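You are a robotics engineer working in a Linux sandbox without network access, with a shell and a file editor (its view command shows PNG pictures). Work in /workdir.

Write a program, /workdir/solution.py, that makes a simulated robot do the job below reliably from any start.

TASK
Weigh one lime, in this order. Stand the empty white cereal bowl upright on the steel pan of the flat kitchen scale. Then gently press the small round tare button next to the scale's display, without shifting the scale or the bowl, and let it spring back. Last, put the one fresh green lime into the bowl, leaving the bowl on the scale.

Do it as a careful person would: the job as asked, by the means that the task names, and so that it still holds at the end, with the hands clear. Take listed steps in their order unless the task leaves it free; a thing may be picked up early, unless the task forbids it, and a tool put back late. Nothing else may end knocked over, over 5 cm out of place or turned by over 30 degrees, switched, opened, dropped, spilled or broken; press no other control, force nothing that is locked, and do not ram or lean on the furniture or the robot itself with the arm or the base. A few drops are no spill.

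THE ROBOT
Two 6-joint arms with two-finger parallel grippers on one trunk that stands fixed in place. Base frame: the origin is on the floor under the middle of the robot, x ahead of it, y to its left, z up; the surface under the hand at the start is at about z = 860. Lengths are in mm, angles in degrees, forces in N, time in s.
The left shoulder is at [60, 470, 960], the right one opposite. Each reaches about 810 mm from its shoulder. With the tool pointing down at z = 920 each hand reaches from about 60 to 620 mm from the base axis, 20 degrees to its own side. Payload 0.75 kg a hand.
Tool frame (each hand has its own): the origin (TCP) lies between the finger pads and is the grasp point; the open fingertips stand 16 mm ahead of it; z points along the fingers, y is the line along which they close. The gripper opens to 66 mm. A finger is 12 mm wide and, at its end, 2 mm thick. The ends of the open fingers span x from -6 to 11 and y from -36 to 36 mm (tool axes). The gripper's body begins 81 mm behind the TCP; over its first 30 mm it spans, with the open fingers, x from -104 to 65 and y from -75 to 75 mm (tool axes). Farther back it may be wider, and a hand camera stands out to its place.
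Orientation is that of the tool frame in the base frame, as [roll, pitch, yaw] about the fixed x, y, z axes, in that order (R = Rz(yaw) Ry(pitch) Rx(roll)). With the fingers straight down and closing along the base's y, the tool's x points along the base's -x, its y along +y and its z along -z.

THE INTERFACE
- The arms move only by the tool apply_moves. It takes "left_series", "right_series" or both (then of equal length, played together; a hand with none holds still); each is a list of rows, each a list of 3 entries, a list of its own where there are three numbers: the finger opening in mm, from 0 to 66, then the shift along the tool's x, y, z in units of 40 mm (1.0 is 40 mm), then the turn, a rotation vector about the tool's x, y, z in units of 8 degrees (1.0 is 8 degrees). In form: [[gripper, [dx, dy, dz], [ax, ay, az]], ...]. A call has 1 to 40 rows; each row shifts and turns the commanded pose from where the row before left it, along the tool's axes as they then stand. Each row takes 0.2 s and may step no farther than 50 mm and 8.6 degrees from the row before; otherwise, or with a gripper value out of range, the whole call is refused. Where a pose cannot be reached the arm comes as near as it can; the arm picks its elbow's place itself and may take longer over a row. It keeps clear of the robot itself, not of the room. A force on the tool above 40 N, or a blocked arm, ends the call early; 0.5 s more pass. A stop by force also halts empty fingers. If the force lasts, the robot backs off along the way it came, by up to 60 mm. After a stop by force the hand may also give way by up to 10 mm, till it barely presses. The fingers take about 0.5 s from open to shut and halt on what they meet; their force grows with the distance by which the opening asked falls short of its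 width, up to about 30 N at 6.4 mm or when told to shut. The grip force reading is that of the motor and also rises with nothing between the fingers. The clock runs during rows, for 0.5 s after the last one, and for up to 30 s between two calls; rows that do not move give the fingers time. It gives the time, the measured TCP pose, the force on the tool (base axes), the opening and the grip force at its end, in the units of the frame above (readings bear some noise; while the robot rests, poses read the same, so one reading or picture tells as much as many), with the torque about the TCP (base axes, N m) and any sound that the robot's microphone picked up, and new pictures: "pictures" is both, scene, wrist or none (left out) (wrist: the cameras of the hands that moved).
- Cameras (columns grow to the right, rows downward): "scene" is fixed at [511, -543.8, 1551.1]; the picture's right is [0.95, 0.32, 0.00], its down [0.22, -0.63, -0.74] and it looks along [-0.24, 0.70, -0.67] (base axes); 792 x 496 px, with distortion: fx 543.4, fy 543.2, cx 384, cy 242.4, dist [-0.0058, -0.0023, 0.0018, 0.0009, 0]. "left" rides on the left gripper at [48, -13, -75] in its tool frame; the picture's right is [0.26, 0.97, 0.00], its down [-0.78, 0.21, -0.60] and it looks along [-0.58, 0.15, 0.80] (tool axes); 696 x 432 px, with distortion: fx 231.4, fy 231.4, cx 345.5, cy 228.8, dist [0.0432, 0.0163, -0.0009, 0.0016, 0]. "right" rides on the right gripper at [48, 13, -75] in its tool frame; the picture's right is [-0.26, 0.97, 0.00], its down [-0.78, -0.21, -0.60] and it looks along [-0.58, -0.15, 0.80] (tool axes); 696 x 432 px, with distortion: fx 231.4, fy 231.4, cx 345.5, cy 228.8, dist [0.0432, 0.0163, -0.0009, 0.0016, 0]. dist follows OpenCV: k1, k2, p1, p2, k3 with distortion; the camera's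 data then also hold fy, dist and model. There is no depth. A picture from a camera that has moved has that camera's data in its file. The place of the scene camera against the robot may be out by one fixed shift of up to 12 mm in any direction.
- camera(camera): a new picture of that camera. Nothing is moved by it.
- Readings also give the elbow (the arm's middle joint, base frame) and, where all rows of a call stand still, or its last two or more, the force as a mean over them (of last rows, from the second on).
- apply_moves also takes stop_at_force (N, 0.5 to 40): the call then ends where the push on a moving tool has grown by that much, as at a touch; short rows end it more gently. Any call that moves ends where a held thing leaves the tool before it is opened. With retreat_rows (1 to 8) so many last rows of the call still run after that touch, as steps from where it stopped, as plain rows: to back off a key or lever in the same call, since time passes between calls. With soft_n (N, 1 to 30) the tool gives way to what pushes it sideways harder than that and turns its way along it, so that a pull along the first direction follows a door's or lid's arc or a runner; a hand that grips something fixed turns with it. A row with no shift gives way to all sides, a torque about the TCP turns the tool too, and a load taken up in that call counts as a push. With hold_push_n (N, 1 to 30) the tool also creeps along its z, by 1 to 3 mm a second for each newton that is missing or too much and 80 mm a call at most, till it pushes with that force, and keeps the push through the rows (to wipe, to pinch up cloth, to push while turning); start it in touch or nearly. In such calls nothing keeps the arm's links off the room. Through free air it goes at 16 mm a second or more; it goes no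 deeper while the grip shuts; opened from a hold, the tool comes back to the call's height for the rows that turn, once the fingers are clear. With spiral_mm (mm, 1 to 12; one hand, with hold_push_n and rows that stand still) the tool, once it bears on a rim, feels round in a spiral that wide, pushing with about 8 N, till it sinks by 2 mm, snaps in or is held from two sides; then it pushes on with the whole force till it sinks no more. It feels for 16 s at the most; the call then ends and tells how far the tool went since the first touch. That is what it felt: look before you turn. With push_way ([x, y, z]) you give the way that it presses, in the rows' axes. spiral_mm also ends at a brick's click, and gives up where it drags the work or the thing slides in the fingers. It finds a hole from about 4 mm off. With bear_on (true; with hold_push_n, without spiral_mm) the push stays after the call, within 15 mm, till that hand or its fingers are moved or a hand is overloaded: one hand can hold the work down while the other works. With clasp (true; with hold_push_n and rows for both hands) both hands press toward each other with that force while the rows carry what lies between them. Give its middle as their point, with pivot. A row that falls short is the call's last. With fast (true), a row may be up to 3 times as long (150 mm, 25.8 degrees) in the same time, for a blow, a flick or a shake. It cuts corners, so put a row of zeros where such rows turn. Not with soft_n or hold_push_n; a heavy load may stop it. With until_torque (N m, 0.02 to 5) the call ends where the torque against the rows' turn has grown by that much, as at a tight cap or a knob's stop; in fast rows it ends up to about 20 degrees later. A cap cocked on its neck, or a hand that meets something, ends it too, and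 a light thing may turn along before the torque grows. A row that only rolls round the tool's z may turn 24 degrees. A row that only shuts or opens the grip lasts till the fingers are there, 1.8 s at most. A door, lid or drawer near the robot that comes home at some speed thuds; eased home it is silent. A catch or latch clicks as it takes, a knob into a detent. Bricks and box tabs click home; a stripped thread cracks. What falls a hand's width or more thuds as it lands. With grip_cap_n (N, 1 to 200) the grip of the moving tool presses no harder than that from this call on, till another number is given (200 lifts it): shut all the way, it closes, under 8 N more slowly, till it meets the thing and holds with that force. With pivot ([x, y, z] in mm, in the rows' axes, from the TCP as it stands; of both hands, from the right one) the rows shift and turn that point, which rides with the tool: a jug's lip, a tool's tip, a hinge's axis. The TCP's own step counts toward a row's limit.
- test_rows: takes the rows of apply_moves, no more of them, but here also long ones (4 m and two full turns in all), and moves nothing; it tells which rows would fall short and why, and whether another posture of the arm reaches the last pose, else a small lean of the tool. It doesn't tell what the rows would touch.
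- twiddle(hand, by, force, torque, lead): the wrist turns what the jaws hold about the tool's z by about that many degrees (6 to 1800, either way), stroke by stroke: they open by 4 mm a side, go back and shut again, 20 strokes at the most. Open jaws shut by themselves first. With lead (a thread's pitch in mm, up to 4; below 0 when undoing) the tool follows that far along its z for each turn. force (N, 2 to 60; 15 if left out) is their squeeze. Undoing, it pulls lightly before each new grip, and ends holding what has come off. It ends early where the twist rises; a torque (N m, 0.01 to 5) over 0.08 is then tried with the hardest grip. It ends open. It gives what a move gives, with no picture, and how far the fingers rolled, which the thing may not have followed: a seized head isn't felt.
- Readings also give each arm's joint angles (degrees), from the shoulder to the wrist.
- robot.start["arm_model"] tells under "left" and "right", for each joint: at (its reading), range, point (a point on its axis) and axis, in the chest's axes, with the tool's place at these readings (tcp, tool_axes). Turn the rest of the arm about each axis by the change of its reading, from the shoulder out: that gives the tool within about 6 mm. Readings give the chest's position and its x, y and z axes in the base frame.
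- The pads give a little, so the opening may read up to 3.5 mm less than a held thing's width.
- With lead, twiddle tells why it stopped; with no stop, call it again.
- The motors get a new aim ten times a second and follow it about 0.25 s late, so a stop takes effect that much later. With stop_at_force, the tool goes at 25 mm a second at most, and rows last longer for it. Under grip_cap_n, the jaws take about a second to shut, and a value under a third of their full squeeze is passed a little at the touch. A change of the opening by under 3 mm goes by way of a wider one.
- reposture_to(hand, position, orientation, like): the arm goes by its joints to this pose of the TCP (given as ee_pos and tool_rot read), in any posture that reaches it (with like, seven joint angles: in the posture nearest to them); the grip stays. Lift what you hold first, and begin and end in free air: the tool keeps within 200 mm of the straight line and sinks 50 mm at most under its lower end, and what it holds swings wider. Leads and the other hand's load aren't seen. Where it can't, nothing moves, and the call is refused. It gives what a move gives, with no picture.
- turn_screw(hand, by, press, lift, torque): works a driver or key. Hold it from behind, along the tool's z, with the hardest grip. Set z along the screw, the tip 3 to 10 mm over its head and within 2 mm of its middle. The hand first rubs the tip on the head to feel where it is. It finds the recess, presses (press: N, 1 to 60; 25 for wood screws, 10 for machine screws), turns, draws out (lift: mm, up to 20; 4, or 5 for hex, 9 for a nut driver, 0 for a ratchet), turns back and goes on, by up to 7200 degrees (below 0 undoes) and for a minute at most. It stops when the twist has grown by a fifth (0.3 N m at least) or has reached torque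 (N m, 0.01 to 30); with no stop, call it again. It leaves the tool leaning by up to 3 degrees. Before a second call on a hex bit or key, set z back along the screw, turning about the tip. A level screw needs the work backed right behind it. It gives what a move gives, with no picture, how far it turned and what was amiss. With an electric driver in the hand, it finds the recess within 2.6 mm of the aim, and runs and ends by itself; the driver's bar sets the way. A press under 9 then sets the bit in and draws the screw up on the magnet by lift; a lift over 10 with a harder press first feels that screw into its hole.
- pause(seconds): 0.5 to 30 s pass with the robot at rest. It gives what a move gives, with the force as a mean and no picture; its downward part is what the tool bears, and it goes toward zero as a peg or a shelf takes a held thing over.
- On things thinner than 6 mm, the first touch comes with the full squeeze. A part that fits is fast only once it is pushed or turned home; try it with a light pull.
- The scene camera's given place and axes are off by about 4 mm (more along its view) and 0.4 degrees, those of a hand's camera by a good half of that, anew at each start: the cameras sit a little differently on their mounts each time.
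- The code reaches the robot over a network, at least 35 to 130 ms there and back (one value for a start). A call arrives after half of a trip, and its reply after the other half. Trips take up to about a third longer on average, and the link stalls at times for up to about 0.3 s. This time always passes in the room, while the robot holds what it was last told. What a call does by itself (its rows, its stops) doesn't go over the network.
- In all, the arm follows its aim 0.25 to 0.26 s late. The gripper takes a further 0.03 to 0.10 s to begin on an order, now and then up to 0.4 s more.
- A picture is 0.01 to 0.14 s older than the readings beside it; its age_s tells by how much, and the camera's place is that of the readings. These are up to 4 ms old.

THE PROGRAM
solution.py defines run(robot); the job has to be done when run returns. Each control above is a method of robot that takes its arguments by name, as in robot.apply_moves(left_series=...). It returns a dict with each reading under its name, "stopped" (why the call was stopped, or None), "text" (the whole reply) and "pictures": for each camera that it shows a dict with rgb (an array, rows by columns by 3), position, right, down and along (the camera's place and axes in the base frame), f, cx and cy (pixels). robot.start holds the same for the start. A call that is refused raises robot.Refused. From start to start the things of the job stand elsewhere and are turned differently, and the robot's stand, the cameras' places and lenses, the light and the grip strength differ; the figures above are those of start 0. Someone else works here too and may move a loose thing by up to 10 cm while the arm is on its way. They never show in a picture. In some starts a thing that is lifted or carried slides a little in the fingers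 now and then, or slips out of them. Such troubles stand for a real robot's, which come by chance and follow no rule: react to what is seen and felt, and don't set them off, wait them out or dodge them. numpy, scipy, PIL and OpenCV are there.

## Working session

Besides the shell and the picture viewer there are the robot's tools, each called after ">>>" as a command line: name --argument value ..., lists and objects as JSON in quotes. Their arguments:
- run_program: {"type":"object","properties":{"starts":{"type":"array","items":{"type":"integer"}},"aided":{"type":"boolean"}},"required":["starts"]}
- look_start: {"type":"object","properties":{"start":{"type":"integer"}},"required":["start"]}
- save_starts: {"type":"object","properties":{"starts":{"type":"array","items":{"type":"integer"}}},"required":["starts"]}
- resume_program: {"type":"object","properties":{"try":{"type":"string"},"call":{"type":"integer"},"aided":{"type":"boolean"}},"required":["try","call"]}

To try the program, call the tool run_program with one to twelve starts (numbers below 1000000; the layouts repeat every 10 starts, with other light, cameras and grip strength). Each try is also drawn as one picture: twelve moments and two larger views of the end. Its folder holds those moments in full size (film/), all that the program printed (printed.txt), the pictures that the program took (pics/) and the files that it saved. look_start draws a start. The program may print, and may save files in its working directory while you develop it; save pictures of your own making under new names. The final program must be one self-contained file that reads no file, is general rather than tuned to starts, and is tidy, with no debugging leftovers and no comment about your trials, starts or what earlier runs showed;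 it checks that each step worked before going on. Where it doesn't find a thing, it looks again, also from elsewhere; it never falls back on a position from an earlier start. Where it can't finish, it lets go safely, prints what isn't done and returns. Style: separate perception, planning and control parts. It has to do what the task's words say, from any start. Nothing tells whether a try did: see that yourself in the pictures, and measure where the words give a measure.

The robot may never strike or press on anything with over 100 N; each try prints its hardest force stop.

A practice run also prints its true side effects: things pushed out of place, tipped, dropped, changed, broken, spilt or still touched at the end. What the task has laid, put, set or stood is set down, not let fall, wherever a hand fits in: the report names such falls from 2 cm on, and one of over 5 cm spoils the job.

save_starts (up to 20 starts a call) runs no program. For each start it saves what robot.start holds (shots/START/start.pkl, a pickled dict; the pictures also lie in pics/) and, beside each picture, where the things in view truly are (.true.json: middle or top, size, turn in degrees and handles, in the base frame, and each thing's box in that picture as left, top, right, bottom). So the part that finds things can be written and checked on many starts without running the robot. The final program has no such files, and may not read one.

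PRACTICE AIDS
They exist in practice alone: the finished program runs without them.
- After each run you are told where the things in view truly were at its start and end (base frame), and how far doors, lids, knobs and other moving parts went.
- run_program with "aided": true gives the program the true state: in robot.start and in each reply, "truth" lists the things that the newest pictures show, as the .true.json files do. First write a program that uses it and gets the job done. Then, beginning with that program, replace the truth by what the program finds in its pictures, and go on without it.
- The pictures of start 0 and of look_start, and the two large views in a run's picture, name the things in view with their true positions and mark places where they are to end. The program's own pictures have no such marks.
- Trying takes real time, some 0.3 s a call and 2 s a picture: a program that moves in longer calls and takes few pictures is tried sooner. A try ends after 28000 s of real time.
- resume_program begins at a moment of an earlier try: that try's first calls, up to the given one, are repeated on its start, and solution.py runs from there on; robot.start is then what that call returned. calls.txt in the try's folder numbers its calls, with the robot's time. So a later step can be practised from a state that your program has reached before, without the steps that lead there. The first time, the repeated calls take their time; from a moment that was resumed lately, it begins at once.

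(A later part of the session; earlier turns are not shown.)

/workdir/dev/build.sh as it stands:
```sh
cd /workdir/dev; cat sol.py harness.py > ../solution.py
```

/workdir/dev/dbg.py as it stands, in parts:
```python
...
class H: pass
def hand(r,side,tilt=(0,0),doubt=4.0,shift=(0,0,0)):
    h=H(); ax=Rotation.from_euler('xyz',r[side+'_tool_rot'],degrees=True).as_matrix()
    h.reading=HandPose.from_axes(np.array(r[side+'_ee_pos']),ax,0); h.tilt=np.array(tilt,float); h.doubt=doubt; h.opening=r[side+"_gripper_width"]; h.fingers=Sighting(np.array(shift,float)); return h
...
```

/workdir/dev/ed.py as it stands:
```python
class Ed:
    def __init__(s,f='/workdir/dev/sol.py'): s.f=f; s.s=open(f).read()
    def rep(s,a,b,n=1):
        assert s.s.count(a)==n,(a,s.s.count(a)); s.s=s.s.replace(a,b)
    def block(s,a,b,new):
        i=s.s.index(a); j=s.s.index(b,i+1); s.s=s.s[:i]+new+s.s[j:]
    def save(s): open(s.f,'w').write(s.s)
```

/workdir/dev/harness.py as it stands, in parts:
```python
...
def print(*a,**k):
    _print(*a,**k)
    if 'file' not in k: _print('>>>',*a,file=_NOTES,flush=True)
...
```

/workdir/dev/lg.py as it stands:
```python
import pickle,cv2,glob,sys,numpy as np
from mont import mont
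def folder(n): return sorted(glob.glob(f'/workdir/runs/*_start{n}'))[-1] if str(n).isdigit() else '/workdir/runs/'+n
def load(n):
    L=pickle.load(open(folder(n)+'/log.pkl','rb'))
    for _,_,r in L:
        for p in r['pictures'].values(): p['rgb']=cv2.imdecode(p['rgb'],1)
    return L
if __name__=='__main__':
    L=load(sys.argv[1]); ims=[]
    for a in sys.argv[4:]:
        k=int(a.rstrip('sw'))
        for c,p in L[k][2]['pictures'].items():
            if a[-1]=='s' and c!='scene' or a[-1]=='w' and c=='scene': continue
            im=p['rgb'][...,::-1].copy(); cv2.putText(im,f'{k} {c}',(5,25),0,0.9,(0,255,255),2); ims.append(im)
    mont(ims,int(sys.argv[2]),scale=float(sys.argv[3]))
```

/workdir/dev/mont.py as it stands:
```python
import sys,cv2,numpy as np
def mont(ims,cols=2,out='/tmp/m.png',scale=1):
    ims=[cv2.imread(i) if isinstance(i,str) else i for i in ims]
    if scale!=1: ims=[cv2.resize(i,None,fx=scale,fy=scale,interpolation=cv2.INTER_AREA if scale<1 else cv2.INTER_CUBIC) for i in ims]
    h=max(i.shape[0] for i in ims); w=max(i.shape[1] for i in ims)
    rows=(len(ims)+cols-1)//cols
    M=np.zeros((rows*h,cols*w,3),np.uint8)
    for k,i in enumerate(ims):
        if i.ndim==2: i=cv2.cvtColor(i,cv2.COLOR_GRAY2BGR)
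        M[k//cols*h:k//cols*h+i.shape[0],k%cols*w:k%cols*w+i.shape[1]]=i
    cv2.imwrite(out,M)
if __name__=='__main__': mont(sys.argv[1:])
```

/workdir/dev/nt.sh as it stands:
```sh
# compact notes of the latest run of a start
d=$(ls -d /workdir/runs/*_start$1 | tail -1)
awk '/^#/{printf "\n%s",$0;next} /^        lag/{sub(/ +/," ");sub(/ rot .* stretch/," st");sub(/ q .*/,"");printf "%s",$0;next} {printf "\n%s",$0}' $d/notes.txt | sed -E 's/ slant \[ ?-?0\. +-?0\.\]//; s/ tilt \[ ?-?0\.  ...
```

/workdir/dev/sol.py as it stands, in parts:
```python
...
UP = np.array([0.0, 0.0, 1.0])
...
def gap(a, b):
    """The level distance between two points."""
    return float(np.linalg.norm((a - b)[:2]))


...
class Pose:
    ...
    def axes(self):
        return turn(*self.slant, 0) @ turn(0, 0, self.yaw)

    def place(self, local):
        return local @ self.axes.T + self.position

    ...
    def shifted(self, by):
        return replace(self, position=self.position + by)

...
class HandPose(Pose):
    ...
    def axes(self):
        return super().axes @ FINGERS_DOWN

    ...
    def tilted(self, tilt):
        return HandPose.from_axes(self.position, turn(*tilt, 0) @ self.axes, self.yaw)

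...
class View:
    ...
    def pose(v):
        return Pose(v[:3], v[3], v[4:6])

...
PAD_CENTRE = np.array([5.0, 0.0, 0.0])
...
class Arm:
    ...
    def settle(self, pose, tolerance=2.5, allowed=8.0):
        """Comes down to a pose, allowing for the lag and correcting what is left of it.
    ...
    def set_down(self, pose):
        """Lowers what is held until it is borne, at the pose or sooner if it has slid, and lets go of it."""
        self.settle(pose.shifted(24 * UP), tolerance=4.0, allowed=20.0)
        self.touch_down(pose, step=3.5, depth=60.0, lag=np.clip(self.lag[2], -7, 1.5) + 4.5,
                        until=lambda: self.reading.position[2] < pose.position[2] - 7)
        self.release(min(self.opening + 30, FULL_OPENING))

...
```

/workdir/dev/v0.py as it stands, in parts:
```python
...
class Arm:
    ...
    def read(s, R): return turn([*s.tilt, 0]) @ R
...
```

>>> run_program --starts '[108,109,110,111,112,113,114,115,116,117,118,119]' --aided true

```text
start 108: the program ran to its end; ended at 157 s after 86 calls; force stops 0; side effects: none; picture: runs/026_start108/film.png
truly, at the start (base frame, mm): cereal bowl middle [490.0, 230.0, 894.0], turned -90.0 degrees; kitchen scale pan top [548.0, 30.0, 878.0], turned -90.0 degrees; kitchen scale tare button middle [444.0, -25.0, 879.0], slid to -0.0 (shut 0.0, open 2.0); lime middle [302.0, -168.0, 883.0], turned 123.0 degrees; kitchen scale middle [530.0, 30.0, 869.0], turned -90.0 degrees; teaspoon middle [580.0, -110.0, 867.0], turned -5.0 degrees; mug middle [600.0, -220.0, 907.0], turned -130.0 degrees; measuring jug middle [610.0, 400.0, 932.0], turned -120.0 degrees; mug middle [560.0, -340.0, 907.0], turned -160.0 degrees
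truly, at the end (base frame, mm): cereal bowl middle [542.0, 17.0, 912.0], turned -117.0 degrees; kitchen scale pan top [548.0, 29.0, 878.0], turned -90.0 degrees; kitchen scale tare button middle [445.0, -26.0, 879.0], slid to -0.0 (shut 0.0, open 2.0); lime middle [549.0, 32.0, 909.0], turned -120.0 degrees
truly, parts that move: kitchen scale tare button slides from 0 (shut) to 2 (open) mm: -0 at the start, -0 to 2 on the way, -0 at the end
CASE ('bowl', 13)
Setback: the left hand lost what it held.
Done: the bowl is on the scale, tared, with the lime in it.

start 109: the program ran to its end; ended at 156 s after 82 calls; force stops 0; side effects: none; picture: runs/026_start109/film.png
truly, at the start (base frame, mm): cereal bowl middle [440.0, 180.0, 894.0], turned -90.0 degrees; kitchen scale pan top [498.0, -20.0, 878.0], turned -90.0 degrees; kitchen scale tare button middle [394.0, -75.0, 879.0], slid to -0.0 (shut 0.0, open 2.0); lime middle [283.0, -53.0, 883.0], turned -172.0 degrees; kitchen scale middle [480.0, -20.0, 869.0], turned -90.0 degrees; measuring jug middle [560.0, 350.0, 932.0], turned -120.0 degrees; teaspoon middle [530.0, -160.0, 867.0], turned -5.0 degrees; mug middle [550.0, -270.0, 907.0], turned -130.0 degrees; mug middle [510.0, -390.0, 907.0], turned -160.0 degrees
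truly, at the end (base frame, mm): cereal bowl middle [501.0, -20.0, 912.0], turned -115.0 degrees; kitchen scale tare button middle [394.0, -75.0, 879.0], slid to -0.0 (shut 0.0, open 2.0); lime middle [512.0, -11.0, 909.0], turned -134.0 degrees
truly, parts that move: kitchen scale tare button slides from 0 (shut) to 2 (open) mm: -0 at the start, -0 to 2 on the way, -0 at the end
CASE ('bowl', 14)
Setback: the left hand lost what it held.
Done: the bowl is on the scale, tared, with the lime in it.

start 110: the program ran to its end; ended at 151 s after 88 calls; force stops 0; side effects: none; picture: runs/026_start110/film.png
truly, at the start (base frame, mm): cereal bowl middle [490.0, 230.0, 894.0], turned -90.0 degrees; kitchen scale pan top [548.0, 30.0, 878.0], turned -90.0 degrees; kitchen scale tare button middle [444.0, -25.0, 879.0], slid to -0.0 (shut 0.0, open 2.0); lime middle [423.0, -167.0, 883.0], turned -149.0 degrees; kitchen scale middle [530.0, 30.0, 869.0], turned -90.0 degrees; teaspoon middle [580.0, -110.0, 867.0], turned -5.0 degrees; mug middle [600.0, -220.0, 907.0], turned -130.0 degrees; measuring jug middle [610.0, 400.0, 932.0], turned -120.0 degrees; mug middle [560.0, -340.0, 907.0], turned -160.0 degrees
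truly, at the end (base frame, mm): cereal bowl middle [540.0, 18.0, 912.0], turned -103.0 degrees; kitchen scale pan top [548.0, 30.0, 878.0], turned -90.0 degrees; kitchen scale tare button middle [444.0, -25.0, 879.0], slid to -0.0 (shut 0.0, open 2.0); lime middle [545.0, 32.0, 909.0], turned -116.0 degrees
truly, parts that move: kitchen scale tare button slides from 0 (shut) to 2 (open) mm: -0 at the start, -0 to 2 on the way, -0 at the end
CASE ('bowl', 15)
Setback: the bowl slid in the fingers.
Setback: the left hand was held up on its way in.
Setback: the left arm was stopped (slipped).
Done: the bowl is on the scale, tared, with the lime in it.

start 111: the program ran to its end; ended at 144 s after 81 calls; force stops 0; side effects: none; picture: runs/026_start111/film.png
truly, at the start (base frame, mm): cereal bowl middle [440.0, 180.0, 894.0], turned -90.0 degrees; kitchen scale pan top [498.0, -20.0, 878.0], turned -90.0 degrees; kitchen scale tare button middle [394.0, -75.0, 879.0], slid to -0.0 (shut 0.0, open 2.0); lime middle [294.0, -253.0, 883.0], turned 163.0 degrees; kitchen scale middle [480.0, -20.0, 869.0], turned -90.0 degrees; mug middle [550.0, -270.0, 907.0], turned -130.0 degrees; teaspoon middle [530.0, -160.0, 867.0], turned -5.0 degrees; mug middle [510.0, -390.0, 907.0], turned -160.0 degrees; measuring jug middle [560.0, 350.0, 932.0], turned -120.0 degrees
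truly, at the end (base frame, mm): cereal bowl middle [514.0, -64.0, 912.0], turned -121.0 degrees; kitchen scale pan top [512.0, -56.0, 878.0], turned -86.0 degrees; kitchen scale tare button middle [412.0, -118.0, 879.0], slid to -0.0 (shut 0.0, open 2.0); lime middle [521.0, -60.0, 909.0], turned -143.0 degrees; mug middle [510.0, -390.0, 907.0], turned -160.0 degrees; kitchen scale middle [494.0, -57.0, 869.0], turned -86.0 degrees; mug middle [550.0, -270.0, 907.0], turned -130.0 degrees
truly, parts that move: kitchen scale tare button slides from 0 (shut) to 2 (open) mm: -0 at the start, -0 to 2 on the way, -0 at the end; kettle switch turns from 0 (shut) to 14 (open) degrees: 0 at the start, 0 to 0 on the way, 0 at the end
CASE ('bowl', 16)
Setback: the left arm was stopped (slipped).
Setback: the left hand lost what it held.
Done: the bowl is on the scale, tared, with the lime in it.

start 112: the program ran to its end; ended at 151 s after 80 calls; force stops 0; side effects: none; picture: runs/026_start112/film.png
truly, at the start (base frame, mm): cereal bowl middle [440.0, 180.0, 894.0], turned -90.0 degrees; kitchen scale pan top [498.0, -20.0, 878.0], turned -90.0 degrees; kitchen scale tare button middle [394.0, -75.0, 879.0], slid to -0.0 (shut 0.0, open 2.0); lime middle [406.0, -253.0, 883.0], turned -101.0 degrees; kitchen scale middle [480.0, -20.0, 869.0], turned -90.0 degrees; mug middle [550.0, -270.0, 907.0], turned -130.0 degrees; teaspoon middle [530.0, -160.0, 867.0], turned -5.0 degrees; measuring jug middle [560.0, 350.0, 932.0], turned -120.0 degrees; mug middle [510.0, -390.0, 907.0], turned -160.0 degrees
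truly, at the end (base frame, mm): cereal bowl middle [498.0, -17.0, 912.0], turned -98.0 degrees; kitchen scale tare button middle [394.0, -75.0, 879.0], slid to -0.0 (shut 0.0, open 2.0); lime middle [507.0, -6.0, 910.0], turned 35.0 degrees; mug middle [510.0, -390.0, 907.0], turned -160.0 degrees
truly, parts that move: kitchen scale tare button slides from 0 (shut) to 2 (open) mm: -0 at the start, -0 to 2 on the way, -0 at the end
CASE ('bowl', 17)
Setback: the left hand lost what it held.
Done: the bowl is on the scale, tared, with the lime in it.

start 113: the program ran to its end; ended at 146 s after 78 calls; force stops 0; side effects: none; picture: runs/026_start113/film.png
truly, at the start (base frame, mm): cereal bowl middle [490.0, 230.0, 894.0], turned -90.0 degrees; kitchen scale pan top [548.0, 30.0, 878.0], turned -90.0 degrees; kitchen scale tare button middle [444.0, -25.0, 879.0], slid to -0.0 (shut 0.0, open 2.0); lime middle [282.0, -59.0, 883.0], turned 122.0 degrees; kitchen scale middle [530.0, 30.0, 869.0], turned -90.0 degrees; teaspoon middle [580.0, -110.0, 867.0], turned -5.0 degrees; mug middle [600.0, -220.0, 907.0], turned -130.0 degrees; measuring jug middle [610.0, 400.0, 932.0], turned -120.0 degrees; mug middle [560.0, -340.0, 907.0], turned -160.0 degrees
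truly, at the end (base frame, mm): cereal bowl middle [546.0, 31.0, 912.0], turned -108.0 degrees; kitchen scale pan top [548.0, 30.0, 878.0], turned -90.0 degrees; kitchen scale tare button middle [444.0, -25.0, 879.0], slid to -0.0 (shut 0.0, open 2.0); lime middle [560.0, 22.0, 909.0], turned 135.0 degrees
truly, parts that move: kitchen scale tare button slides from 0 (shut) to 2 (open) mm: -0 at the start, -0 to 2 on the way, -0 at the end
CASE ('bowl', 19)
Setback: the left hand lost what it held.
Done: the bowl is on the scale, tared, with the lime in it.

start 114: the program ran to its end; ended at 160 s after 75 calls; force stops 0; side effects: none; picture: runs/026_start114/film.png
truly, at the start (base frame, mm): cereal bowl middle [440.0, 180.0, 894.0], turned -90.0 degrees; kitchen scale pan top [498.0, -20.0, 878.0], turned -90.0 degrees; kitchen scale tare button middle [394.0, -75.0, 879.0], slid to -0.0 (shut 0.0, open 2.0); lime middle [431.0, -272.0, 883.0], turned 146.0 degrees; kitchen scale middle [480.0, -20.0, 869.0], turned -90.0 degrees; teaspoon middle [530.0, -160.0, 867.0], turned -5.0 degrees; mug middle [550.0, -270.0, 907.0], turned -130.0 degrees; measuring jug middle [560.0, 350.0, 932.0], turned -120.0 degrees; mug middle [510.0, -390.0, 907.0], turned -160.0 degrees
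truly, at the end (base frame, mm): cereal bowl middle [500.0, -22.0, 912.0], turned -99.0 degrees; kitchen scale pan top [498.0, -20.0, 878.0], turned -90.0 degrees; kitchen scale tare button middle [394.0, -75.0, 879.0], slid to -0.0 (shut 0.0, open 2.0); lime middle [514.0, -18.0, 910.0], turned 34.0 degrees
truly, parts that move: kitchen scale tare button slides from 0 (shut) to 2 (open) mm: -0 at the start, -0 to 2 on the way, -0 at the end
CASE ('lime', 16)
Setback: the right hand lost what it held.
Done: the bowl is on the scale, tared, with the lime in it.

start 115: the program ran to its end; ended at 124 s after 66 calls; force stops 0; side effects: lime was dropped, not set down; lime was let fall 8 cm into its place; picture: runs/026_start115/film.png
truly, at the start (base frame, mm): cereal bowl middle [490.0, 180.0, 894.0], turned -90.0 degrees; kitchen scale pan top [548.0, -20.0, 878.0], turned -90.0 degrees; kitchen scale tare button middle [444.0, -75.0, 879.0], slid to -0.0 (shut 0.0, open 2.0); lime middle [340.0, -230.0, 883.0], turned -170.0 degrees; kitchen scale middle [530.0, -20.0, 869.0], turned -90.0 degrees; teaspoon middle [580.0, -160.0, 867.0], turned -5.0 degrees; mug middle [600.0, -270.0, 907.0], turned -130.0 degrees
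truly, at the end (base frame, mm): cereal bowl middle [546.0, -21.0, 912.0], turned -104.0 degrees; kitchen scale tare button middle [444.0, -75.0, 879.0], slid to -0.0 (shut 0.0, open 2.0); lime middle [567.0, -20.0, 907.0], turned -5.0 degrees
truly, parts that move: kitchen scale tare button slides from 0 (shut) to 2 (open) mm: -0 at the start, -0 to 2 on the way, -0 at the end
CASE ('lime', 19)
Setback: the right hand lost what it held.
Done: the bowl is on the scale, tared, with the lime in it.

start 116: the program ran to its end; ended at 111 s after 63 calls; force stops 0; side effects: lime was dropped, not set down; lime was let fall 6 cm into its place; picture: runs/026_start116/film.png
truly, at the start (base frame, mm): cereal bowl middle [440.0, 180.0, 894.0], turned -90.0 degrees; kitchen scale pan top [498.0, -20.0, 878.0], turned -90.0 degrees; kitchen scale tare button middle [394.0, -75.0, 879.0], slid to -0.0 (shut 0.0, open 2.0); lime middle [381.0, -233.0, 883.0], turned -155.0 degrees; kitchen scale middle [480.0, -20.0, 869.0], turned -90.0 degrees; teaspoon middle [530.0, -160.0, 867.0], turned -5.0 degrees; mug middle [550.0, -270.0, 907.0], turned -130.0 degrees; measuring jug middle [560.0, 350.0, 932.0], turned -120.0 degrees; mug middle [510.0, -390.0, 907.0], turned -160.0 degrees
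truly, at the end (base frame, mm): cereal bowl middle [499.0, -19.0, 912.0], turned -100.0 degrees; kitchen scale tare button middle [394.0, -75.0, 879.0], slid to -0.0 (shut 0.0, open 2.0); lime middle [499.0, -37.0, 911.0], turned -125.0 degrees
truly, parts that move: kitchen scale tare button slides from 0 (shut) to 2 (open) mm: -0 at the start, -0 to 2 on the way, -0 at the end
CASE ('lime', 21)
Setback: the right hand lost what it held.
Done: the bowl is on the scale, tared, with the lime in it.

start 117: the program ran to its end; ended at 113 s after 64 calls; force stops 0; side effects: lime was dropped, not set down; lime was let fall 6 cm into its place; picture: runs/026_start117/film.png
truly, at the start (base frame, mm): cereal bowl middle [440.0, 180.0, 894.0], turned -90.0 degrees; kitchen scale pan top [498.0, -20.0, 878.0], turned -90.0 degrees; kitchen scale tare button middle [394.0, -75.0, 879.0], slid to -0.0 (shut 0.0, open 2.0); lime middle [295.0, -225.0, 883.0], turned -6.0 degrees; kitchen scale middle [480.0, -20.0, 869.0], turned -90.0 degrees; teaspoon middle [530.0, -160.0, 867.0], turned -5.0 degrees; mug middle [550.0, -270.0, 907.0], turned -130.0 degrees; measuring jug middle [560.0, 350.0, 932.0], turned -120.0 degrees; mug middle [510.0, -390.0, 907.0], turned -160.0 degrees
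truly, at the end (base frame, mm): cereal bowl middle [501.0, -21.0, 912.0], turned -101.0 degrees; kitchen scale tare button middle [394.0, -75.0, 879.0], slid to -0.0 (shut 0.0, open 2.0); lime middle [501.0, 6.0, 911.0], turned -110.0 degrees
truly, parts that move: kitchen scale tare button slides from 0 (shut) to 2 (open) mm: -0 at the start, -0 to 2 on the way, -0 at the end
CASE ('lime', 24)
Setback: the right hand lost what it held.
Done: the bowl is on the scale, tared, with the lime in it.

start 118: the program ran to its end; ended at 136 s after 73 calls; force stops 0; side effects: none; picture: runs/026_start118/film.png
truly, at the start (base frame, mm): cereal bowl middle [490.0, 230.0, 894.0], turned -90.0 degrees; kitchen scale pan top [548.0, 30.0, 878.0], turned -90.0 degrees; kitchen scale tare button middle [444.0, -25.0, 879.0], slid to -0.0 (shut 0.0, open 2.0); lime middle [302.0, -168.0, 883.0], turned 123.0 degrees; kitchen scale middle [530.0, 30.0, 869.0], turned -90.0 degrees; teaspoon middle [580.0, -110.0, 867.0], turned -5.0 degrees; mug middle [600.0, -220.0, 907.0], turned -130.0 degrees; measuring jug middle [610.0, 400.0, 932.0], turned -120.0 degrees
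truly, at the end (base frame, mm): cereal bowl middle [541.0, 24.0, 912.0], turned -107.0 degrees; kitchen scale tare button middle [444.0, -25.0, 879.0], slid to -0.0 (shut 0.0, open 2.0); lime middle [547.0, 39.0, 909.0], turned -112.0 degrees
truly, parts that move: kitchen scale tare button slides from 0 (shut) to 2 (open) mm: -0 at the start, -0 to 2 on the way, -0 at the end; kettle lid turns from 0 (shut) to 82 (open) degrees: -0 at the start, -0 to -0 on the way, -0 at the end; kettle switch turns from 0 (shut) to 14 (open) degrees: 0 at the start, 0 to 0 on the way, 0 at the end
CASE ('movescale2', (60, -60))
Setback: the right hand's camera lost sight of its goal.
Done: the bowl is on the scale, tared, with the lime in it.

start 119: the program ran to its end; ended at 158 s after 91 calls; force stops 0; side effects: lime was let fall 3 cm into its place; picture: runs/026_start119/film.png
truly, at the start (base frame, mm): cereal bowl middle [440.0, 180.0, 894.0], turned -90.0 degrees; kitchen scale pan top [498.0, -20.0, 878.0], turned -90.0 degrees; kitchen scale tare button middle [394.0, -75.0, 879.0], slid to -0.0 (shut 0.0, open 2.0); lime middle [283.0, -53.0, 883.0], turned -172.0 degrees; kitchen scale middle [480.0, -20.0, 869.0], turned -90.0 degrees; teaspoon middle [530.0, -160.0, 867.0], turned -5.0 degrees; mug middle [550.0, -270.0, 907.0], turned -130.0 degrees; measuring jug middle [560.0, 350.0, 932.0], turned -120.0 degrees
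truly, at the end (base frame, mm): cereal bowl middle [498.0, -20.0, 912.0], turned -97.0 degrees; kitchen scale pan top [498.0, -20.0, 878.0], turned -90.0 degrees; kitchen scale tare button middle [394.0, -75.0, 879.0], slid to -0.0 (shut 0.0, open 2.0); lime middle [480.0, -21.0, 909.0], turned -124.0 degrees
truly, parts that move: kitchen scale tare button slides from 0 (shut) to 2 (open) mm: -0 at the start, -0 to 2 on the way, -0 at the end
CASE ('lime', 27)
Setback: the bowl slid in the fingers.
Setback: the right hand lost what it held.
Done: the bowl is on the scale, tared, with the lime in it.
```

```bash
cd /workdir/dev && cat tr.py; for s in 111 110 119; do echo "=== $s"; sh nt.sh $s | cut -c1-150 | sed -n '/w[0-9]\.[0-9]\/[123][0-9]\|w1[0-9]\.[0-9]\/[123][0-9]/,$p' | head -24; python - <<EOF
import pickle
L=pickle.load(open('/workdir/runs/026_start$s/log.pkl','rb'))
last={}
for i,(n,kw,r) in enumerate(L[:30]):
    for t in r.get('truth',[]):
        if t['name'] in('cereal bowl','kitchen scale') and t!=last.get(t['name']): print(i,t['name'],t['centre'],t['yaw'],t['tilt']); last[t['name']]=t
EOF
done
```

```text
from lg import *
L=load(sys.argv[1]); last={}
for i,(n,kw,r) in enumerate(L):
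    for t in r.get('truth',[]):
        if t['name'] in ('cereal bowl','lime','kitchen scale','kitchen scale tare button'):
            v=(t['centre'],t.get('tilt'),t.get('now'),t.get('yaw'))
            if last.get(t['name'])!=v: print(i,r.get('t'),t['name'],v)
            last[t['name']]=v
=== 111
#11 t30.7 l n3 [381.6, 223.4, 909.5] F[-2.2, 2.0, 4.9] w9.0/25.4 {'grip_cap_n': 200.0} lag [-1.2 0.9 -1.3] st 358
#12 t32.7 l n7 [379.8, 224.1, 970.0] F[0.5, -1.1, -13.3] w9.0/25.1 lag [ -3.1 1.3 -23.7] st 396
 expected [437.8 178.8 987.8]
#13 tNone {'camera': 'scene'} ['scene'] 
 find_carried_bowl: [439. 181.5 987.8] yaw -0.0 slant [0.6 1.9] sup 1.00 seen 0.77 (0.4s)
 track_scale: [479.5 -21. 877.3] yaw -0.3 sup 1.00 seen 1.00 (0.3s)
#14 t36.7 l n12 [423.6, 101.1, 983.1] F[-14.6, 14.2, -4.2] w39.9/0.9 
#15 t38.3 l n3 [424.2, 101.9, 981.4] F[-9.5, 11.2, 0.1] w21.8/25.1 
>>> Setback: the left arm was stopped (slipped).
#16 t39.3 l n2 [423.7, 101.8, 984.6] F[-13.8, 16.1, -6.1] w21.8/25.0 lag [-0.5 -0.1 -4.9] st 495
#17 t40.8 l n6 [406.5, 150.0, 980.5] F[-12.0, 10.7, -4.0] w0.1/19.7 stopped in row 5 (left hand): the held thing left the tool; the commanded pose is 
>>> Setback: the left hand lost what it held.
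#18 t42.2 l n4 [400.6, 153.6, 1011.3] F[0.2, 0.1, -9.2] w0.1/19.7 lag [ -0.5 -2.6 -18.7] st 469
#19 t45.2 l n12 [154.8, 229.4, 1115.3] F[5.7, -8.8, 3.1] w65.8/0.1 lag [ 4.8 -5.6 -4.7] st 436
#20 t46.0 l n0 [151.9, 230.7, 1115.2] F[4.4, -11.7, 6.2] w65.8/0.2 {'hand': 'left', 'position': [150.0, 235.0, 1120.0], 'orientation': [-179.140752846
#21 tNone {'camera': 'scene'} ['scene'] 
 track_scale: [492.6 -58.2 876.4] yaw 4.2 sup 0.98 seen 0.92 (0.2s)
 find_scale_and_bowl: [492.6 -58.2 876.4] yaw 4.2 sup 0.98 seen 0.92 (0.6s)
 find_scale_and_bowl: [472.7 102.2 926.4] yaw -0.0 sup 1.00 seen 1.00 (0.6s)
 find_lime: [ 291.9 -251.6 882.2] yaw -20.7 sup 0.95 seen 1.00 (0.2s)
#22 t50.8 l n16 [420.2, 46.0, 1068.0] F[-17.3, 18.5, -12.0] w65.8/0.1 ['left'] lag [-1.4 -0.1 -6.3] st 564
 track_scale: [494.1 -51.3 880.5] yaw 5.7 tilt [-2.9 2.2] sup 0.98 seen 0.81 (0.2s)
#23 t53.5 l n9 [376.7, 185.8, 1033.1] F[14.1, -12.8, 5.4] w56.0/0.0 ['left'] lag [ 1.8 -3.2 -16. ] st 440
 track_bowl: [478.5 107.6 929.5] yaw -0.0 tilt [-2.8 2.3] sup 0.95 seen 0.84 (0.1s)
0 cereal bowl [440.0, 180.0, 894.0] -90.0 0
0 kitchen scale [480.0, -20.0, 869.0] -90.0 0
11 cereal bowl [438.0, 181.0, 895.0] -91.0 2
12 cereal bowl [437.0, 184.0, 951.0] -90.0 2
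14 cereal bowl [458.0, 95.0, 908.0] -104.0 48
14 kitchen scale [493.0, -56.0, 869.0] -86.0 0
15 cereal bowl [472.0, 91.0, 912.0] -111.0 46
15 kitchen scale [494.0, -57.0, 869.0] -86.0 0
16 cereal bowl [472.0, 91.0, 915.0] -112.0 46
17 cereal bowl [472.0, 103.0, 896.0] -117.0 3
18 cereal bowl [474.0, 103.0, 894.0] -113.0 0
28 cereal bowl [474.0, 103.0, 894.0] -114.0 0
29 cereal bowl [472.0, 104.0, 937.0] -114.0 1
=== 110
#11 t29.7 l n3 [428.1, 264.5, 910.9] F[-2.4, 1.3, 3.8] w10.1/33.3 {'grip_cap_n': 200.0} lag [-0.4 2.2 -2. ] st 378
#12 t31.7 l n7 [425.2, 264.7, 971.9] F[2.1, -2.2, -11.4] w20.7/33.4 lag [ -3.6 0.4 -20.8] st 413
 expected [482.4 226.5 995.6]
#13 tNone {'camera': 'scene'} ['scene'] 
 find_carried_bowl: [481.7 155. 995.6] yaw -0.0 slant [18. 23.3] sup 0.77 seen 0.86 (0.4s)
 track_scale: [525.3 27.4 882.6] yaw 0.2 sup 0.99 seen 1.00 (0.3s)
>>> Setback: the bowl slid in the fingers.
#14 t33.8 l n4 [432.5, 263.6, 967.5] F[-1.4, 2.2, 20.1] w20.7/32.9 lag [ 0.8 -0.5 11.8] st 400
#15 t34.5 l n1 [429.0, 266.1, 964.2] F[-9.3, 5.5, -2.0] w19.9/32.5 lag [-2.7 2. -3.3] st 405
>>> Setback: the left hand was held up on its way in.
#16 t36.5 l n6 [429.9, 264.7, 935.9] F[1.7, 0.3, 5.1] w50.0/0.3 
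#17 t37.8 l n3 [428.9, 264.0, 932.5] F[-0.3, 1.1, 1.1] w4.1/33.1 
>>> Setback: the left arm was stopped (slipped).
#18 t38.6 l n1 [428.0, 264.3, 929.8] F[6.0, -3.4, 0.5] w4.1/33.0 lag [-0.1 -0.2 -2.7] st 386
#19 t39.5 l n2 [428.3, 263.9, 928.4] F[1.0, -1.2, 3.3] w4.1/32.4 lag [ 0.1 -0.7 -0.6] st 385
#20 t40.5 l n2 [428.2, 264.3, 926.2] F[0.5, -0.5, 4.0] w4.1/32.7 lag [ 0.1 -0.6 0.7] st 383
#21 t41.5 l n2 [428.8, 263.8, 924.5] F[2.2, -1.0, 6.7] w4.1/32.3 lag [ 0.8 -1.2 2.5] st 382
#22 t42.8 l n3 [429.0, 263.7, 923.8] F[1.8, -1.4, 3.6] w34.1/0.0 lag [ 1. -1.3 1.8] st 382
#23 t44.8 l n7 [402.6, 279.2, 1017.8] F[0.7, -1.7, -9.2] w34.1/0.0 lag [ -0.5 -2.3 -12.2] st 412
#24 t47.6 l n11 [152.3, 235.9, 1112.8] F[1.4, -0.3, -7.4] w66.2/0.1 lag [ 2.3 0.9 -7.2] st 438
#25 t48.3 l n0 [150.7, 235.2, 1114.2] F[-1.6, 4.7, -7.5] w66.2/0.1 {'hand': 'left', 'position': [150.0, 235.0, 1120.0], 'orientation': [-178.452137528
#26 tNone {'camera': 'scene'} ['scene'] 
 track_scale: [525.3 26.9 883. ] yaw 0.1 sup 0.97 seen 1.00 (0.2s)
 find_scale_and_bowl: [525.3 26.9 883. ] yaw 0.1 sup 0.97 seen 1.00 (0.6s)
0 cereal bowl [490.0, 230.0, 894.0] -90.0 0
0 kitchen scale [530.0, 30.0, 869.0] -90.0 0
12 cereal bowl [463.0, 242.0, 908.0] -98.0 39
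14 cereal bowl [472.0, 237.0, 908.0] -98.0 35
15 cereal bowl [471.0, 238.0, 907.0] -97.0 33
16 cereal bowl [476.0, 234.0, 897.0] -94.0 6
17 cereal bowl [494.0, 229.0, 902.0] -88.0 1
18 cereal bowl [493.0, 229.0, 899.0] -89.0 1
19 cereal bowl [493.0, 229.0, 898.0] -89.0 2
20 cereal bowl [493.0, 229.0, 896.0] -89.0 2
21 cereal bowl [493.0, 228.0, 895.0] -89.0 2
22 cereal bowl [494.0, 228.0, 894.0] -89.0 0
=== 119
#12 t30.4 l n3 [383.9, 217.1, 903.9] F[-9.6, 6.0, 1.6] w10.3/21.1 {'grip_cap_n': 200.0} lag [-3.8 2.5 -5. ] st 370
#13 t32.5 l n7 [378.5, 221.4, 972.0] F[0.1, 1.8, -6.2] w20.6/21.0 lag [ -3.8 3.2 -21.8] st 404
 expected [ 431.5 181. 1002.4]
#14 tNone {'camera': 'scene'} ['scene'] 
 find_carried_bowl: [ 436.8 146.1 1002.4] yaw -0.0 slant [15.2 18.8] sup 0.71 seen 0.90 (0.6s)
 track_scale: [476.6 -20.9 892.2] yaw 0.1 sup 0.97 seen 1.00 (0.3s)
>>> Setback: the bowl slid in the fingers.
#15 t34.9 l n4 [385.3, 215.5, 944.8] F[3.5, -0.6, 2.9] w9.3/15.7 lag [-2.4 1.6 -4.9] st 390
#16 t35.9 l n2 [384.4, 216.5, 929.0] F[1.9, -0.6, 4.1] w3.5/21.2 lag [-1.9 1. -3.8] st 381
#17 t36.9 l n2 [384.2, 216.6, 925.5] F[0.9, -2.4, 5.8] w3.2/20.8 lag [-1.9 0.8 -3.8] st 379
#18 t37.9 l n2 [384.3, 216.5, 923.9] F[-0.9, -2.3, 6.4] w3.2/21.1 lag [-1.6 0.4 -1.9] st 377
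#19 t38.8 l n2 [384.5, 216.4, 923.0] F[0.3, -0.9, 10.7] w3.2/21.3 lag [-1.2 0. 0.7] st 375
#20 t39.8 l n2 [384.0, 215.7, 922.0] F[-0.3, -1.5, 15.3] w3.2/20.7 lag [-1.4 -1. 3.2] st 374
#21 t42.0 l n3 [383.9, 215.6, 922.2] F[-2.2, 2.2, -1.0] w33.1/0.0 lag [-1.5 -1.1 3.4] st 374
#22 t44.0 l n7 [359.3, 236.4, 1013.1] F[0.7, 0.1, -9.2] w33.1/0.1 lag [ -1. 2.3 -16.9] st 406
#23 t46.6 l n10 [152.4, 234.1, 1109.6] F[0.6, 1.2, -8.5] w65.8/0.0 lag [ 2.4 -0.9 -10.4] st 443
#24 t47.4 l n0 [151.7, 233.8, 1111.3] F[0.6, 2.1, -9.8] w65.8/0.0 {'hand': 'left', 'position': [150.0, 235.0, 1120.0], 'orientation': [-178.6402278373
#25 tNone {'camera': 'scene'} ['scene'] 
 track_scale: [476.6 -20.9 892.2] yaw 0.2 sup 0.97 seen 1.00 (0.3s)
 find_scale_and_bowl: [476.6 -20.9 892.2] yaw 0.2 sup 0.97 seen 1.00 (0.7s)
 find_scale_and_bowl: [442.1 171.3 942.2] yaw -0.0 sup 0.97 seen 1.00 (0.7s)
 find_lime: [279.9 -55.4 898. ] yaw 9.9 sup 0.95 seen 1.00 (0.2s)
#26 t52.0 l n15 [406.0, 76.4, 1069.1] F[-14.1, 14.6, -8.1] w65.8/0.1 ['left'] lag [-2.7 1.3 -8.5] st 549
 track_scale: [481.4 -17.9 879.2] yaw -1.5 tilt [1.4 0.4] sup 0.99 seen 0.91 (0.3s)
0 cereal bowl [440.0, 180.0, 894.0] -90.0 0
0 kitchen scale [480.0, -20.0, 869.0] -90.0 0
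12 cereal bowl [440.0, 180.0, 894.0] -90.0 0
13 cereal bowl [413.0, 194.0, 909.0] -99.0 39
15 cereal bowl [448.0, 174.0, 920.0] -87.0 5
16 cereal bowl [444.0, 176.0, 896.0] -88.0 4
17 cereal bowl [444.0, 176.0, 896.0] -88.0 3
18 cereal bowl [445.0, 175.0, 896.0] -88.0 4
19 cereal bowl [445.0, 175.0, 896.0] -88.0 4
20 cereal bowl [445.0, 175.0, 896.0] -88.0 4
21 cereal bowl [446.0, 173.0, 894.0] -88.0 0
29 cereal bowl [390.0, 190.0, 894.0] -87.0 0
```

```bash
cd /workdir/dev && cat > t23.py <<'EOF'
import pickle,glob,re,sys
from dbg import *
rows=[]
for d in sorted(sum((glob.glob('/workdir/runs/'+a+'_*') for a in sys.argv[1:]),[])):
    try: L=pickle.load(open(d+'/log.pkl','rb')); N=open(d+'/notes.txt').read()
    except Exception: continue
    T=None; H=[]
    for n,kw,r in L:
        for t in r.get('truth',[]):
            if t['name']=='cereal bowl': T=t
        H.append(T)
    for i,(n,kw,r) in enumerate(L[:-2]):
        if 'left_series' in kw and kw['left_series'][0][0]==0 and 1.2<r['left_gripper_width']<22 and L[i-1][2].get('left_gripper_width',0)>40:
            pre=N.split(f'#{i} t')[0]; m=list(re.finditer(r'track_bowl: \[(.*?)\] yaw \S+ slant \[(.*?)\] tilt \[(.*?)\] sup (\S+)',pre))[-1]
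            b=np.array(m.group(1).split(),float); tilt=np.array(m.group(3).split(),float)
            h=hand(L[i-1][2],'left').reading.tilted(-tilt); p=h.place(PAD_CENTRE)
            lean=np.degrees(np.arccos(-h.axes[2,2]))
            rows.append((H[i+1]['tilt'],f"{d.split('/')[-1]} #{i} F{r['left_grasp_force']:.0f} w{r['left_gripper_width']:.1f}->{L[i+1][2]['left_gripper_width']:.1f} depth{b[2]-p[2]:.1f} rad{gap(b,p):.1f} lean{lean:.1f} tilt{tilt} sup{m.group(4)} bowl at grasp tilt{H[i]['tilt']} moved{np.array(H[i]['centre'])-H[i-1]['centre']} after {H[i+1]['tilt']} rise {H[i+1]['centre'][2]-H[i]['centre'][2]:.0f} hand {L[i+1][2]['left_ee_pos'][2]-r['left_ee_pos'][2]:.0f}"))
rows.sort(key=lambda x:-x[0]); print(len(rows))
for t,s in rows[:34]: print(s)
print('...')
for t,s in rows[40::9]: print(s)
EOF
python t23.py 012 013 014 015 016 017 018 019 026
```

```text
128
019_start100 #39 F26 w9.8->23.3 depth29.5 rad66.7 lean32.6 tilt[-2.1  1. ] sup0.92 bowl at grasp tilt16 moved[ 2. -1.  0.] after 47 rise 6 hand 76
014_start47 #15 F33 w8.5->20.7 depth20.7 rad70.1 lean22.2 tilt[-2.2 -0.7] sup0.93 bowl at grasp tilt1 moved[-1. -2.  1.] after 41 rise 14 hand 63
015_start47 #11 F32 w8.9->20.0 depth20.5 rad69.9 lean22.2 tilt[-2.6 -0.5] sup0.89 bowl at grasp tilt0 moved[ 1. -1.  0.] after 41 rise 14 hand 61
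026_start110 #11 F33 w10.1->20.7 depth19.1 rad70.6 lean22.0 tilt[-1.3  2.3] sup0.90 bowl at grasp tilt0 moved[0. 0. 0.] after 39 rise 14 hand 61
026_start119 #12 F21 w10.3->20.6 depth25.8 rad69.2 lean21.5 tilt[1.9 0.6] sup0.91 bowl at grasp tilt0 moved[0. 0. 0.] after 39 rise 15 hand 68
019_start98 #26 F27 w8.8->17.8 depth24.0 rad69.8 lean21.5 tilt[-2.1 -1.4] sup0.94 bowl at grasp tilt2 moved[ 2. -3.  1.] after 32 rise 15 hand 57
015_start63 #15 F31 w9.7->18.3 depth19.0 rad69.5 lean22.4 tilt[ 0.4 -1.8] sup0.93 bowl at grasp tilt0 moved[-1.  0.  0.] after 31 rise 20 hand 63
016_start66 #11 F34 w9.8->18.0 depth20.4 rad69.5 lean22.2 tilt[2.1 0.7] sup0.94 bowl at grasp tilt1 moved[ 0. -1.  1.] after 29 rise 24 hand 63
016_start66 #33 F34 w9.8->17.0 depth18.4 rad69.5 lean22.1 tilt[2.1 0.7] sup0.96 bowl at grasp tilt1 moved[ 2. -1.  1.] after 25 rise 26 hand 59
013_start41 #11 F33 w9.0->8.8 depth19.2 rad70.3 lean22.2 tilt[-3.1  1.6] sup0.98 bowl at grasp tilt3 moved[-1.  0.  1.] after 8 rise 54 hand 60
016_start73 #12 F33 w10.3->9.3 depth25.1 rad71.5 lean21.8 tilt[ 0.9 -0.9] sup0.91 bowl at grasp tilt1 moved[ 1. -1.  1.] after 8 rise 53 hand 60
026_start113 #26 F33 w10.2->9.3 depth24.9 rad68.5 lean21.6 tilt[ 0.6 -0.8] sup0.96 bowl at grasp tilt2 moved[ 2. -2.  1.] after 8 rise 22 hand 30
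014_start48 #13 F30 w10.3->9.2 depth25.9 rad68.7 lean21.6 tilt[-2.4 -1.8] sup0.97 bowl at grasp tilt1 moved[-2. -2.  1.] after 7 rise 56 hand 63
014_start49 #16 F33 w10.4->9.8 depth24.9 rad68.8 lean21.6 tilt[0.8 1.3] sup0.93 bowl at grasp tilt0 moved[0. 0. 0.] after 7 rise 50 hand 57
015_start58 #12 F33 w10.2->9.3 depth24.6 rad69.2 lean21.5 tilt[-1.9 -0.9] sup0.91 bowl at grasp tilt2 moved[ 2. -2.  1.] after 7 rise 51 hand 57
016_start65 #16 F23 w9.9->10.0 depth24.5 rad70.6 lean21.6 tilt[-3.4  1.8] sup0.97 bowl at grasp tilt0 moved[ 1. -1.  0.] after 7 rise 43 hand 50
016_start72 #11 F24 w10.9->9.8 depth20.9 rad71.2 lean21.8 tilt[-0.6 -1.5] sup0.94 bowl at grasp tilt0 moved[-1.  0.  0.] after 7 rise 52 hand 60
018_start86 #12 F29 w10.2->9.7 depth27.0 rad70.3 lean21.8 tilt[3.  1.7] sup0.93 bowl at grasp tilt0 moved[0. 0. 0.] after 7 rise 54 hand 61
013_start39 #17 F30 w9.8->9.2 depth25.2 rad68.7 lean21.5 tilt[ 0.7 -0.7] sup0.96 bowl at grasp tilt0 moved[-2.  2.  0.] after 6 rise 53 hand 59
014_start46 #12 F33 w9.8->9.8 depth22.6 rad71.4 lean21.9 tilt[2.1 0.5] sup0.97 bowl at grasp tilt0 moved[-1.  0.  0.] after 6 rise 55 hand 61
015_start61 #15 F30 w9.8->9.7 depth19.5 rad70.5 lean22.2 tilt[-2.   2.4] sup0.98 bowl at grasp tilt1 moved[-1. -2.  1.] after 6 rise 48 hand 56
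015_start63 #37 F31 w8.7->8.4 depth19.6 rad69.9 lean22.2 tilt[ 0.4 -1.9] sup0.91 bowl at grasp tilt0 moved[-3. -2.  0.] after 6 rise 57 hand 63
016_start68 #11 F22 w10.4->9.6 depth20.1 rad69.7 lean21.9 tilt[-2.1 -0.4] sup0.91 bowl at grasp tilt1 moved[ 1. -2.  1.] after 6 rise 52 hand 58
017_start76 #12 F33 w9.9->9.7 depth25.1 rad70.5 lean21.6 tilt[2.6 1.3] sup0.93 bowl at grasp tilt1 moved[ 1. -1.  0.] after 6 rise 57 hand 63
018_start88 #15 F32 w9.4->8.9 depth24.4 rad69.2 lean21.5 tilt[-2.4 -1.1] sup0.93 bowl at grasp tilt2 moved[ 3. -3.  1.] after 6 rise 61 hand 65
012_start18 #16 F33 w8.3->8.3 depth25.1 rad70.1 lean22.9 tilt[-2.3 -0.7] sup0.90 bowl at grasp tilt2 moved[ 1. -3.  1.] after 5 rise 47 hand 52
012_start5 #15 F33 w9.0->9.0 depth21.2 rad70.2 lean23.6 tilt[-4.   1.5] sup0.90 bowl at grasp tilt3 moved[-1. -4.  2.] after 5 rise 59 hand 63
013_start18 #11 F34 w10.7->11.0 depth20.1 rad69.7 lean22.2 tilt[-2.3 -0.3] sup0.92 bowl at grasp tilt2 moved[ 2. -4.  1.] after 5 rise 52 hand 58
013_start38 #11 F33 w9.9->9.3 depth20.8 rad70.2 lean22.1 tilt[-2.5 -1.4] sup0.94 bowl at grasp tilt1 moved[ 0. -1.  0.] after 5 rise 56 hand 61
013_start43 #119 F34 w9.0->8.7 depth20.0 rad71.7 lean21.8 tilt[ 0.6 -0.2] sup0.92 bowl at grasp tilt0 moved[0. 0. 0.] after 5 rise 42 hand 48
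014_start43 #11 F33 w9.8->9.5 depth19.8 rad71.4 lean22.2 tilt[-0.2 -2.5] sup0.96 bowl at grasp tilt0 moved[-1.  1.  0.] after 5 rise 59 hand 64
014_start50 #11 F33 w9.8->9.7 depth20.1 rad69.0 lean21.9 tilt[-0.9  2.1] sup0.92 bowl at grasp tilt1 moved[ 4. -5.  1.] after 5 rise 53 hand 58
016_start67 #11 F33 w8.9->8.9 depth20.5 rad70.3 lean22.3 tilt[-2.4 -0.4] sup0.96 bowl at grasp tilt0 moved[0. 0. 0.] after 5 rise 52 hand 58
017_start75 #15 F32 w9.7->9.7 depth20.6 rad70.4 lean22.1 tilt[-3.5  2.7] sup0.96 bowl at grasp tilt1 moved[ 2. -2.  0.] after 5 rise 46 hand 51
...
026_start115 #11 F34 w9.9->9.7 depth23.2 rad70.8 lean21.8 tilt[-4.1  1.5] sup0.93 bowl at grasp tilt1 moved[-2.  0.  1.] after 5 rise 52 hand 59
015_start60 #11 F27 w9.8->9.7 depth19.6 rad69.9 lean21.9 tilt[-1.4  1.1] sup0.93 bowl at grasp tilt0 moved[-1.  1.  0.] after 4 rise 55 hand 60
019_start103 #15 F32 w9.0->9.0 depth20.3 rad70.1 lean22.3 tilt[ 1.5 -0.7] sup0.91 bowl at grasp tilt1 moved[ 1. -3.  0.] after 4 rise 55 hand 59
013_start36 #11 F28 w10.0->9.9 depth18.9 rad70.3 lean22.2 tilt[2.7 1.8] sup0.98 bowl at grasp tilt1 moved[ 1. -4.  1.] after 3 rise 54 hand 58
018_start87 #11 F33 w8.7->8.7 depth20.7 rad71.4 lean22.4 tilt[-3.4 -1.2] sup0.93 bowl at grasp tilt1 moved[-2.  2.  0.] after 3 rise 59 hand 62
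026_start118 #11 F33 w9.9->9.9 depth19.7 rad71.3 lean22.2 tilt[-2.6 -1.8] sup0.89 bowl at grasp tilt2 moved[-1. -3.  1.] after 3 rise 55 hand 60
016_start17 #11 F33 w8.8->8.8 depth21.1 rad70.4 lean22.1 tilt[-2.7 -1.9] sup0.93 bowl at grasp tilt1 moved[-1.  1.  1.] after 2 rise 57 hand 60
019_start102 #11 F32 w9.6->9.6 depth20.2 rad70.9 lean22.3 tilt[ 0.1 -0.6] sup0.95 bowl at grasp tilt1 moved[ 1. -1.  1.] after 2 rise 57 hand 60
012_start9 #11 F33 w10.2->10.3 depth19.1 rad70.1 lean23.5 tilt[1.4 1. ] sup0.92 bowl at grasp tilt3 moved[2. 0. 2.] after 1 rise 57 hand 59
019_start97 #11 F33 w8.7->39.0 depth19.3 rad70.5 lean22.5 tilt[-2.6 -1.7] sup0.92 bowl at grasp tilt2 moved[-1.  2.  1.] after 1 rise -1 hand 66
```

```bash
cd /workdir/dev && python - <<'EOF'
from ed import Ed
e=Ed()
e.rep('self.settle(pose.shifted(24 * UP), tolerance=4.0, allowed=20.0)','self.settle(pose.shifted(24 * UP), tolerance=4.0, allowed=math.inf)')
e.save()
EOF
cp sol.py sol_v17.py; sh build.sh
```

```text
(no output)
```

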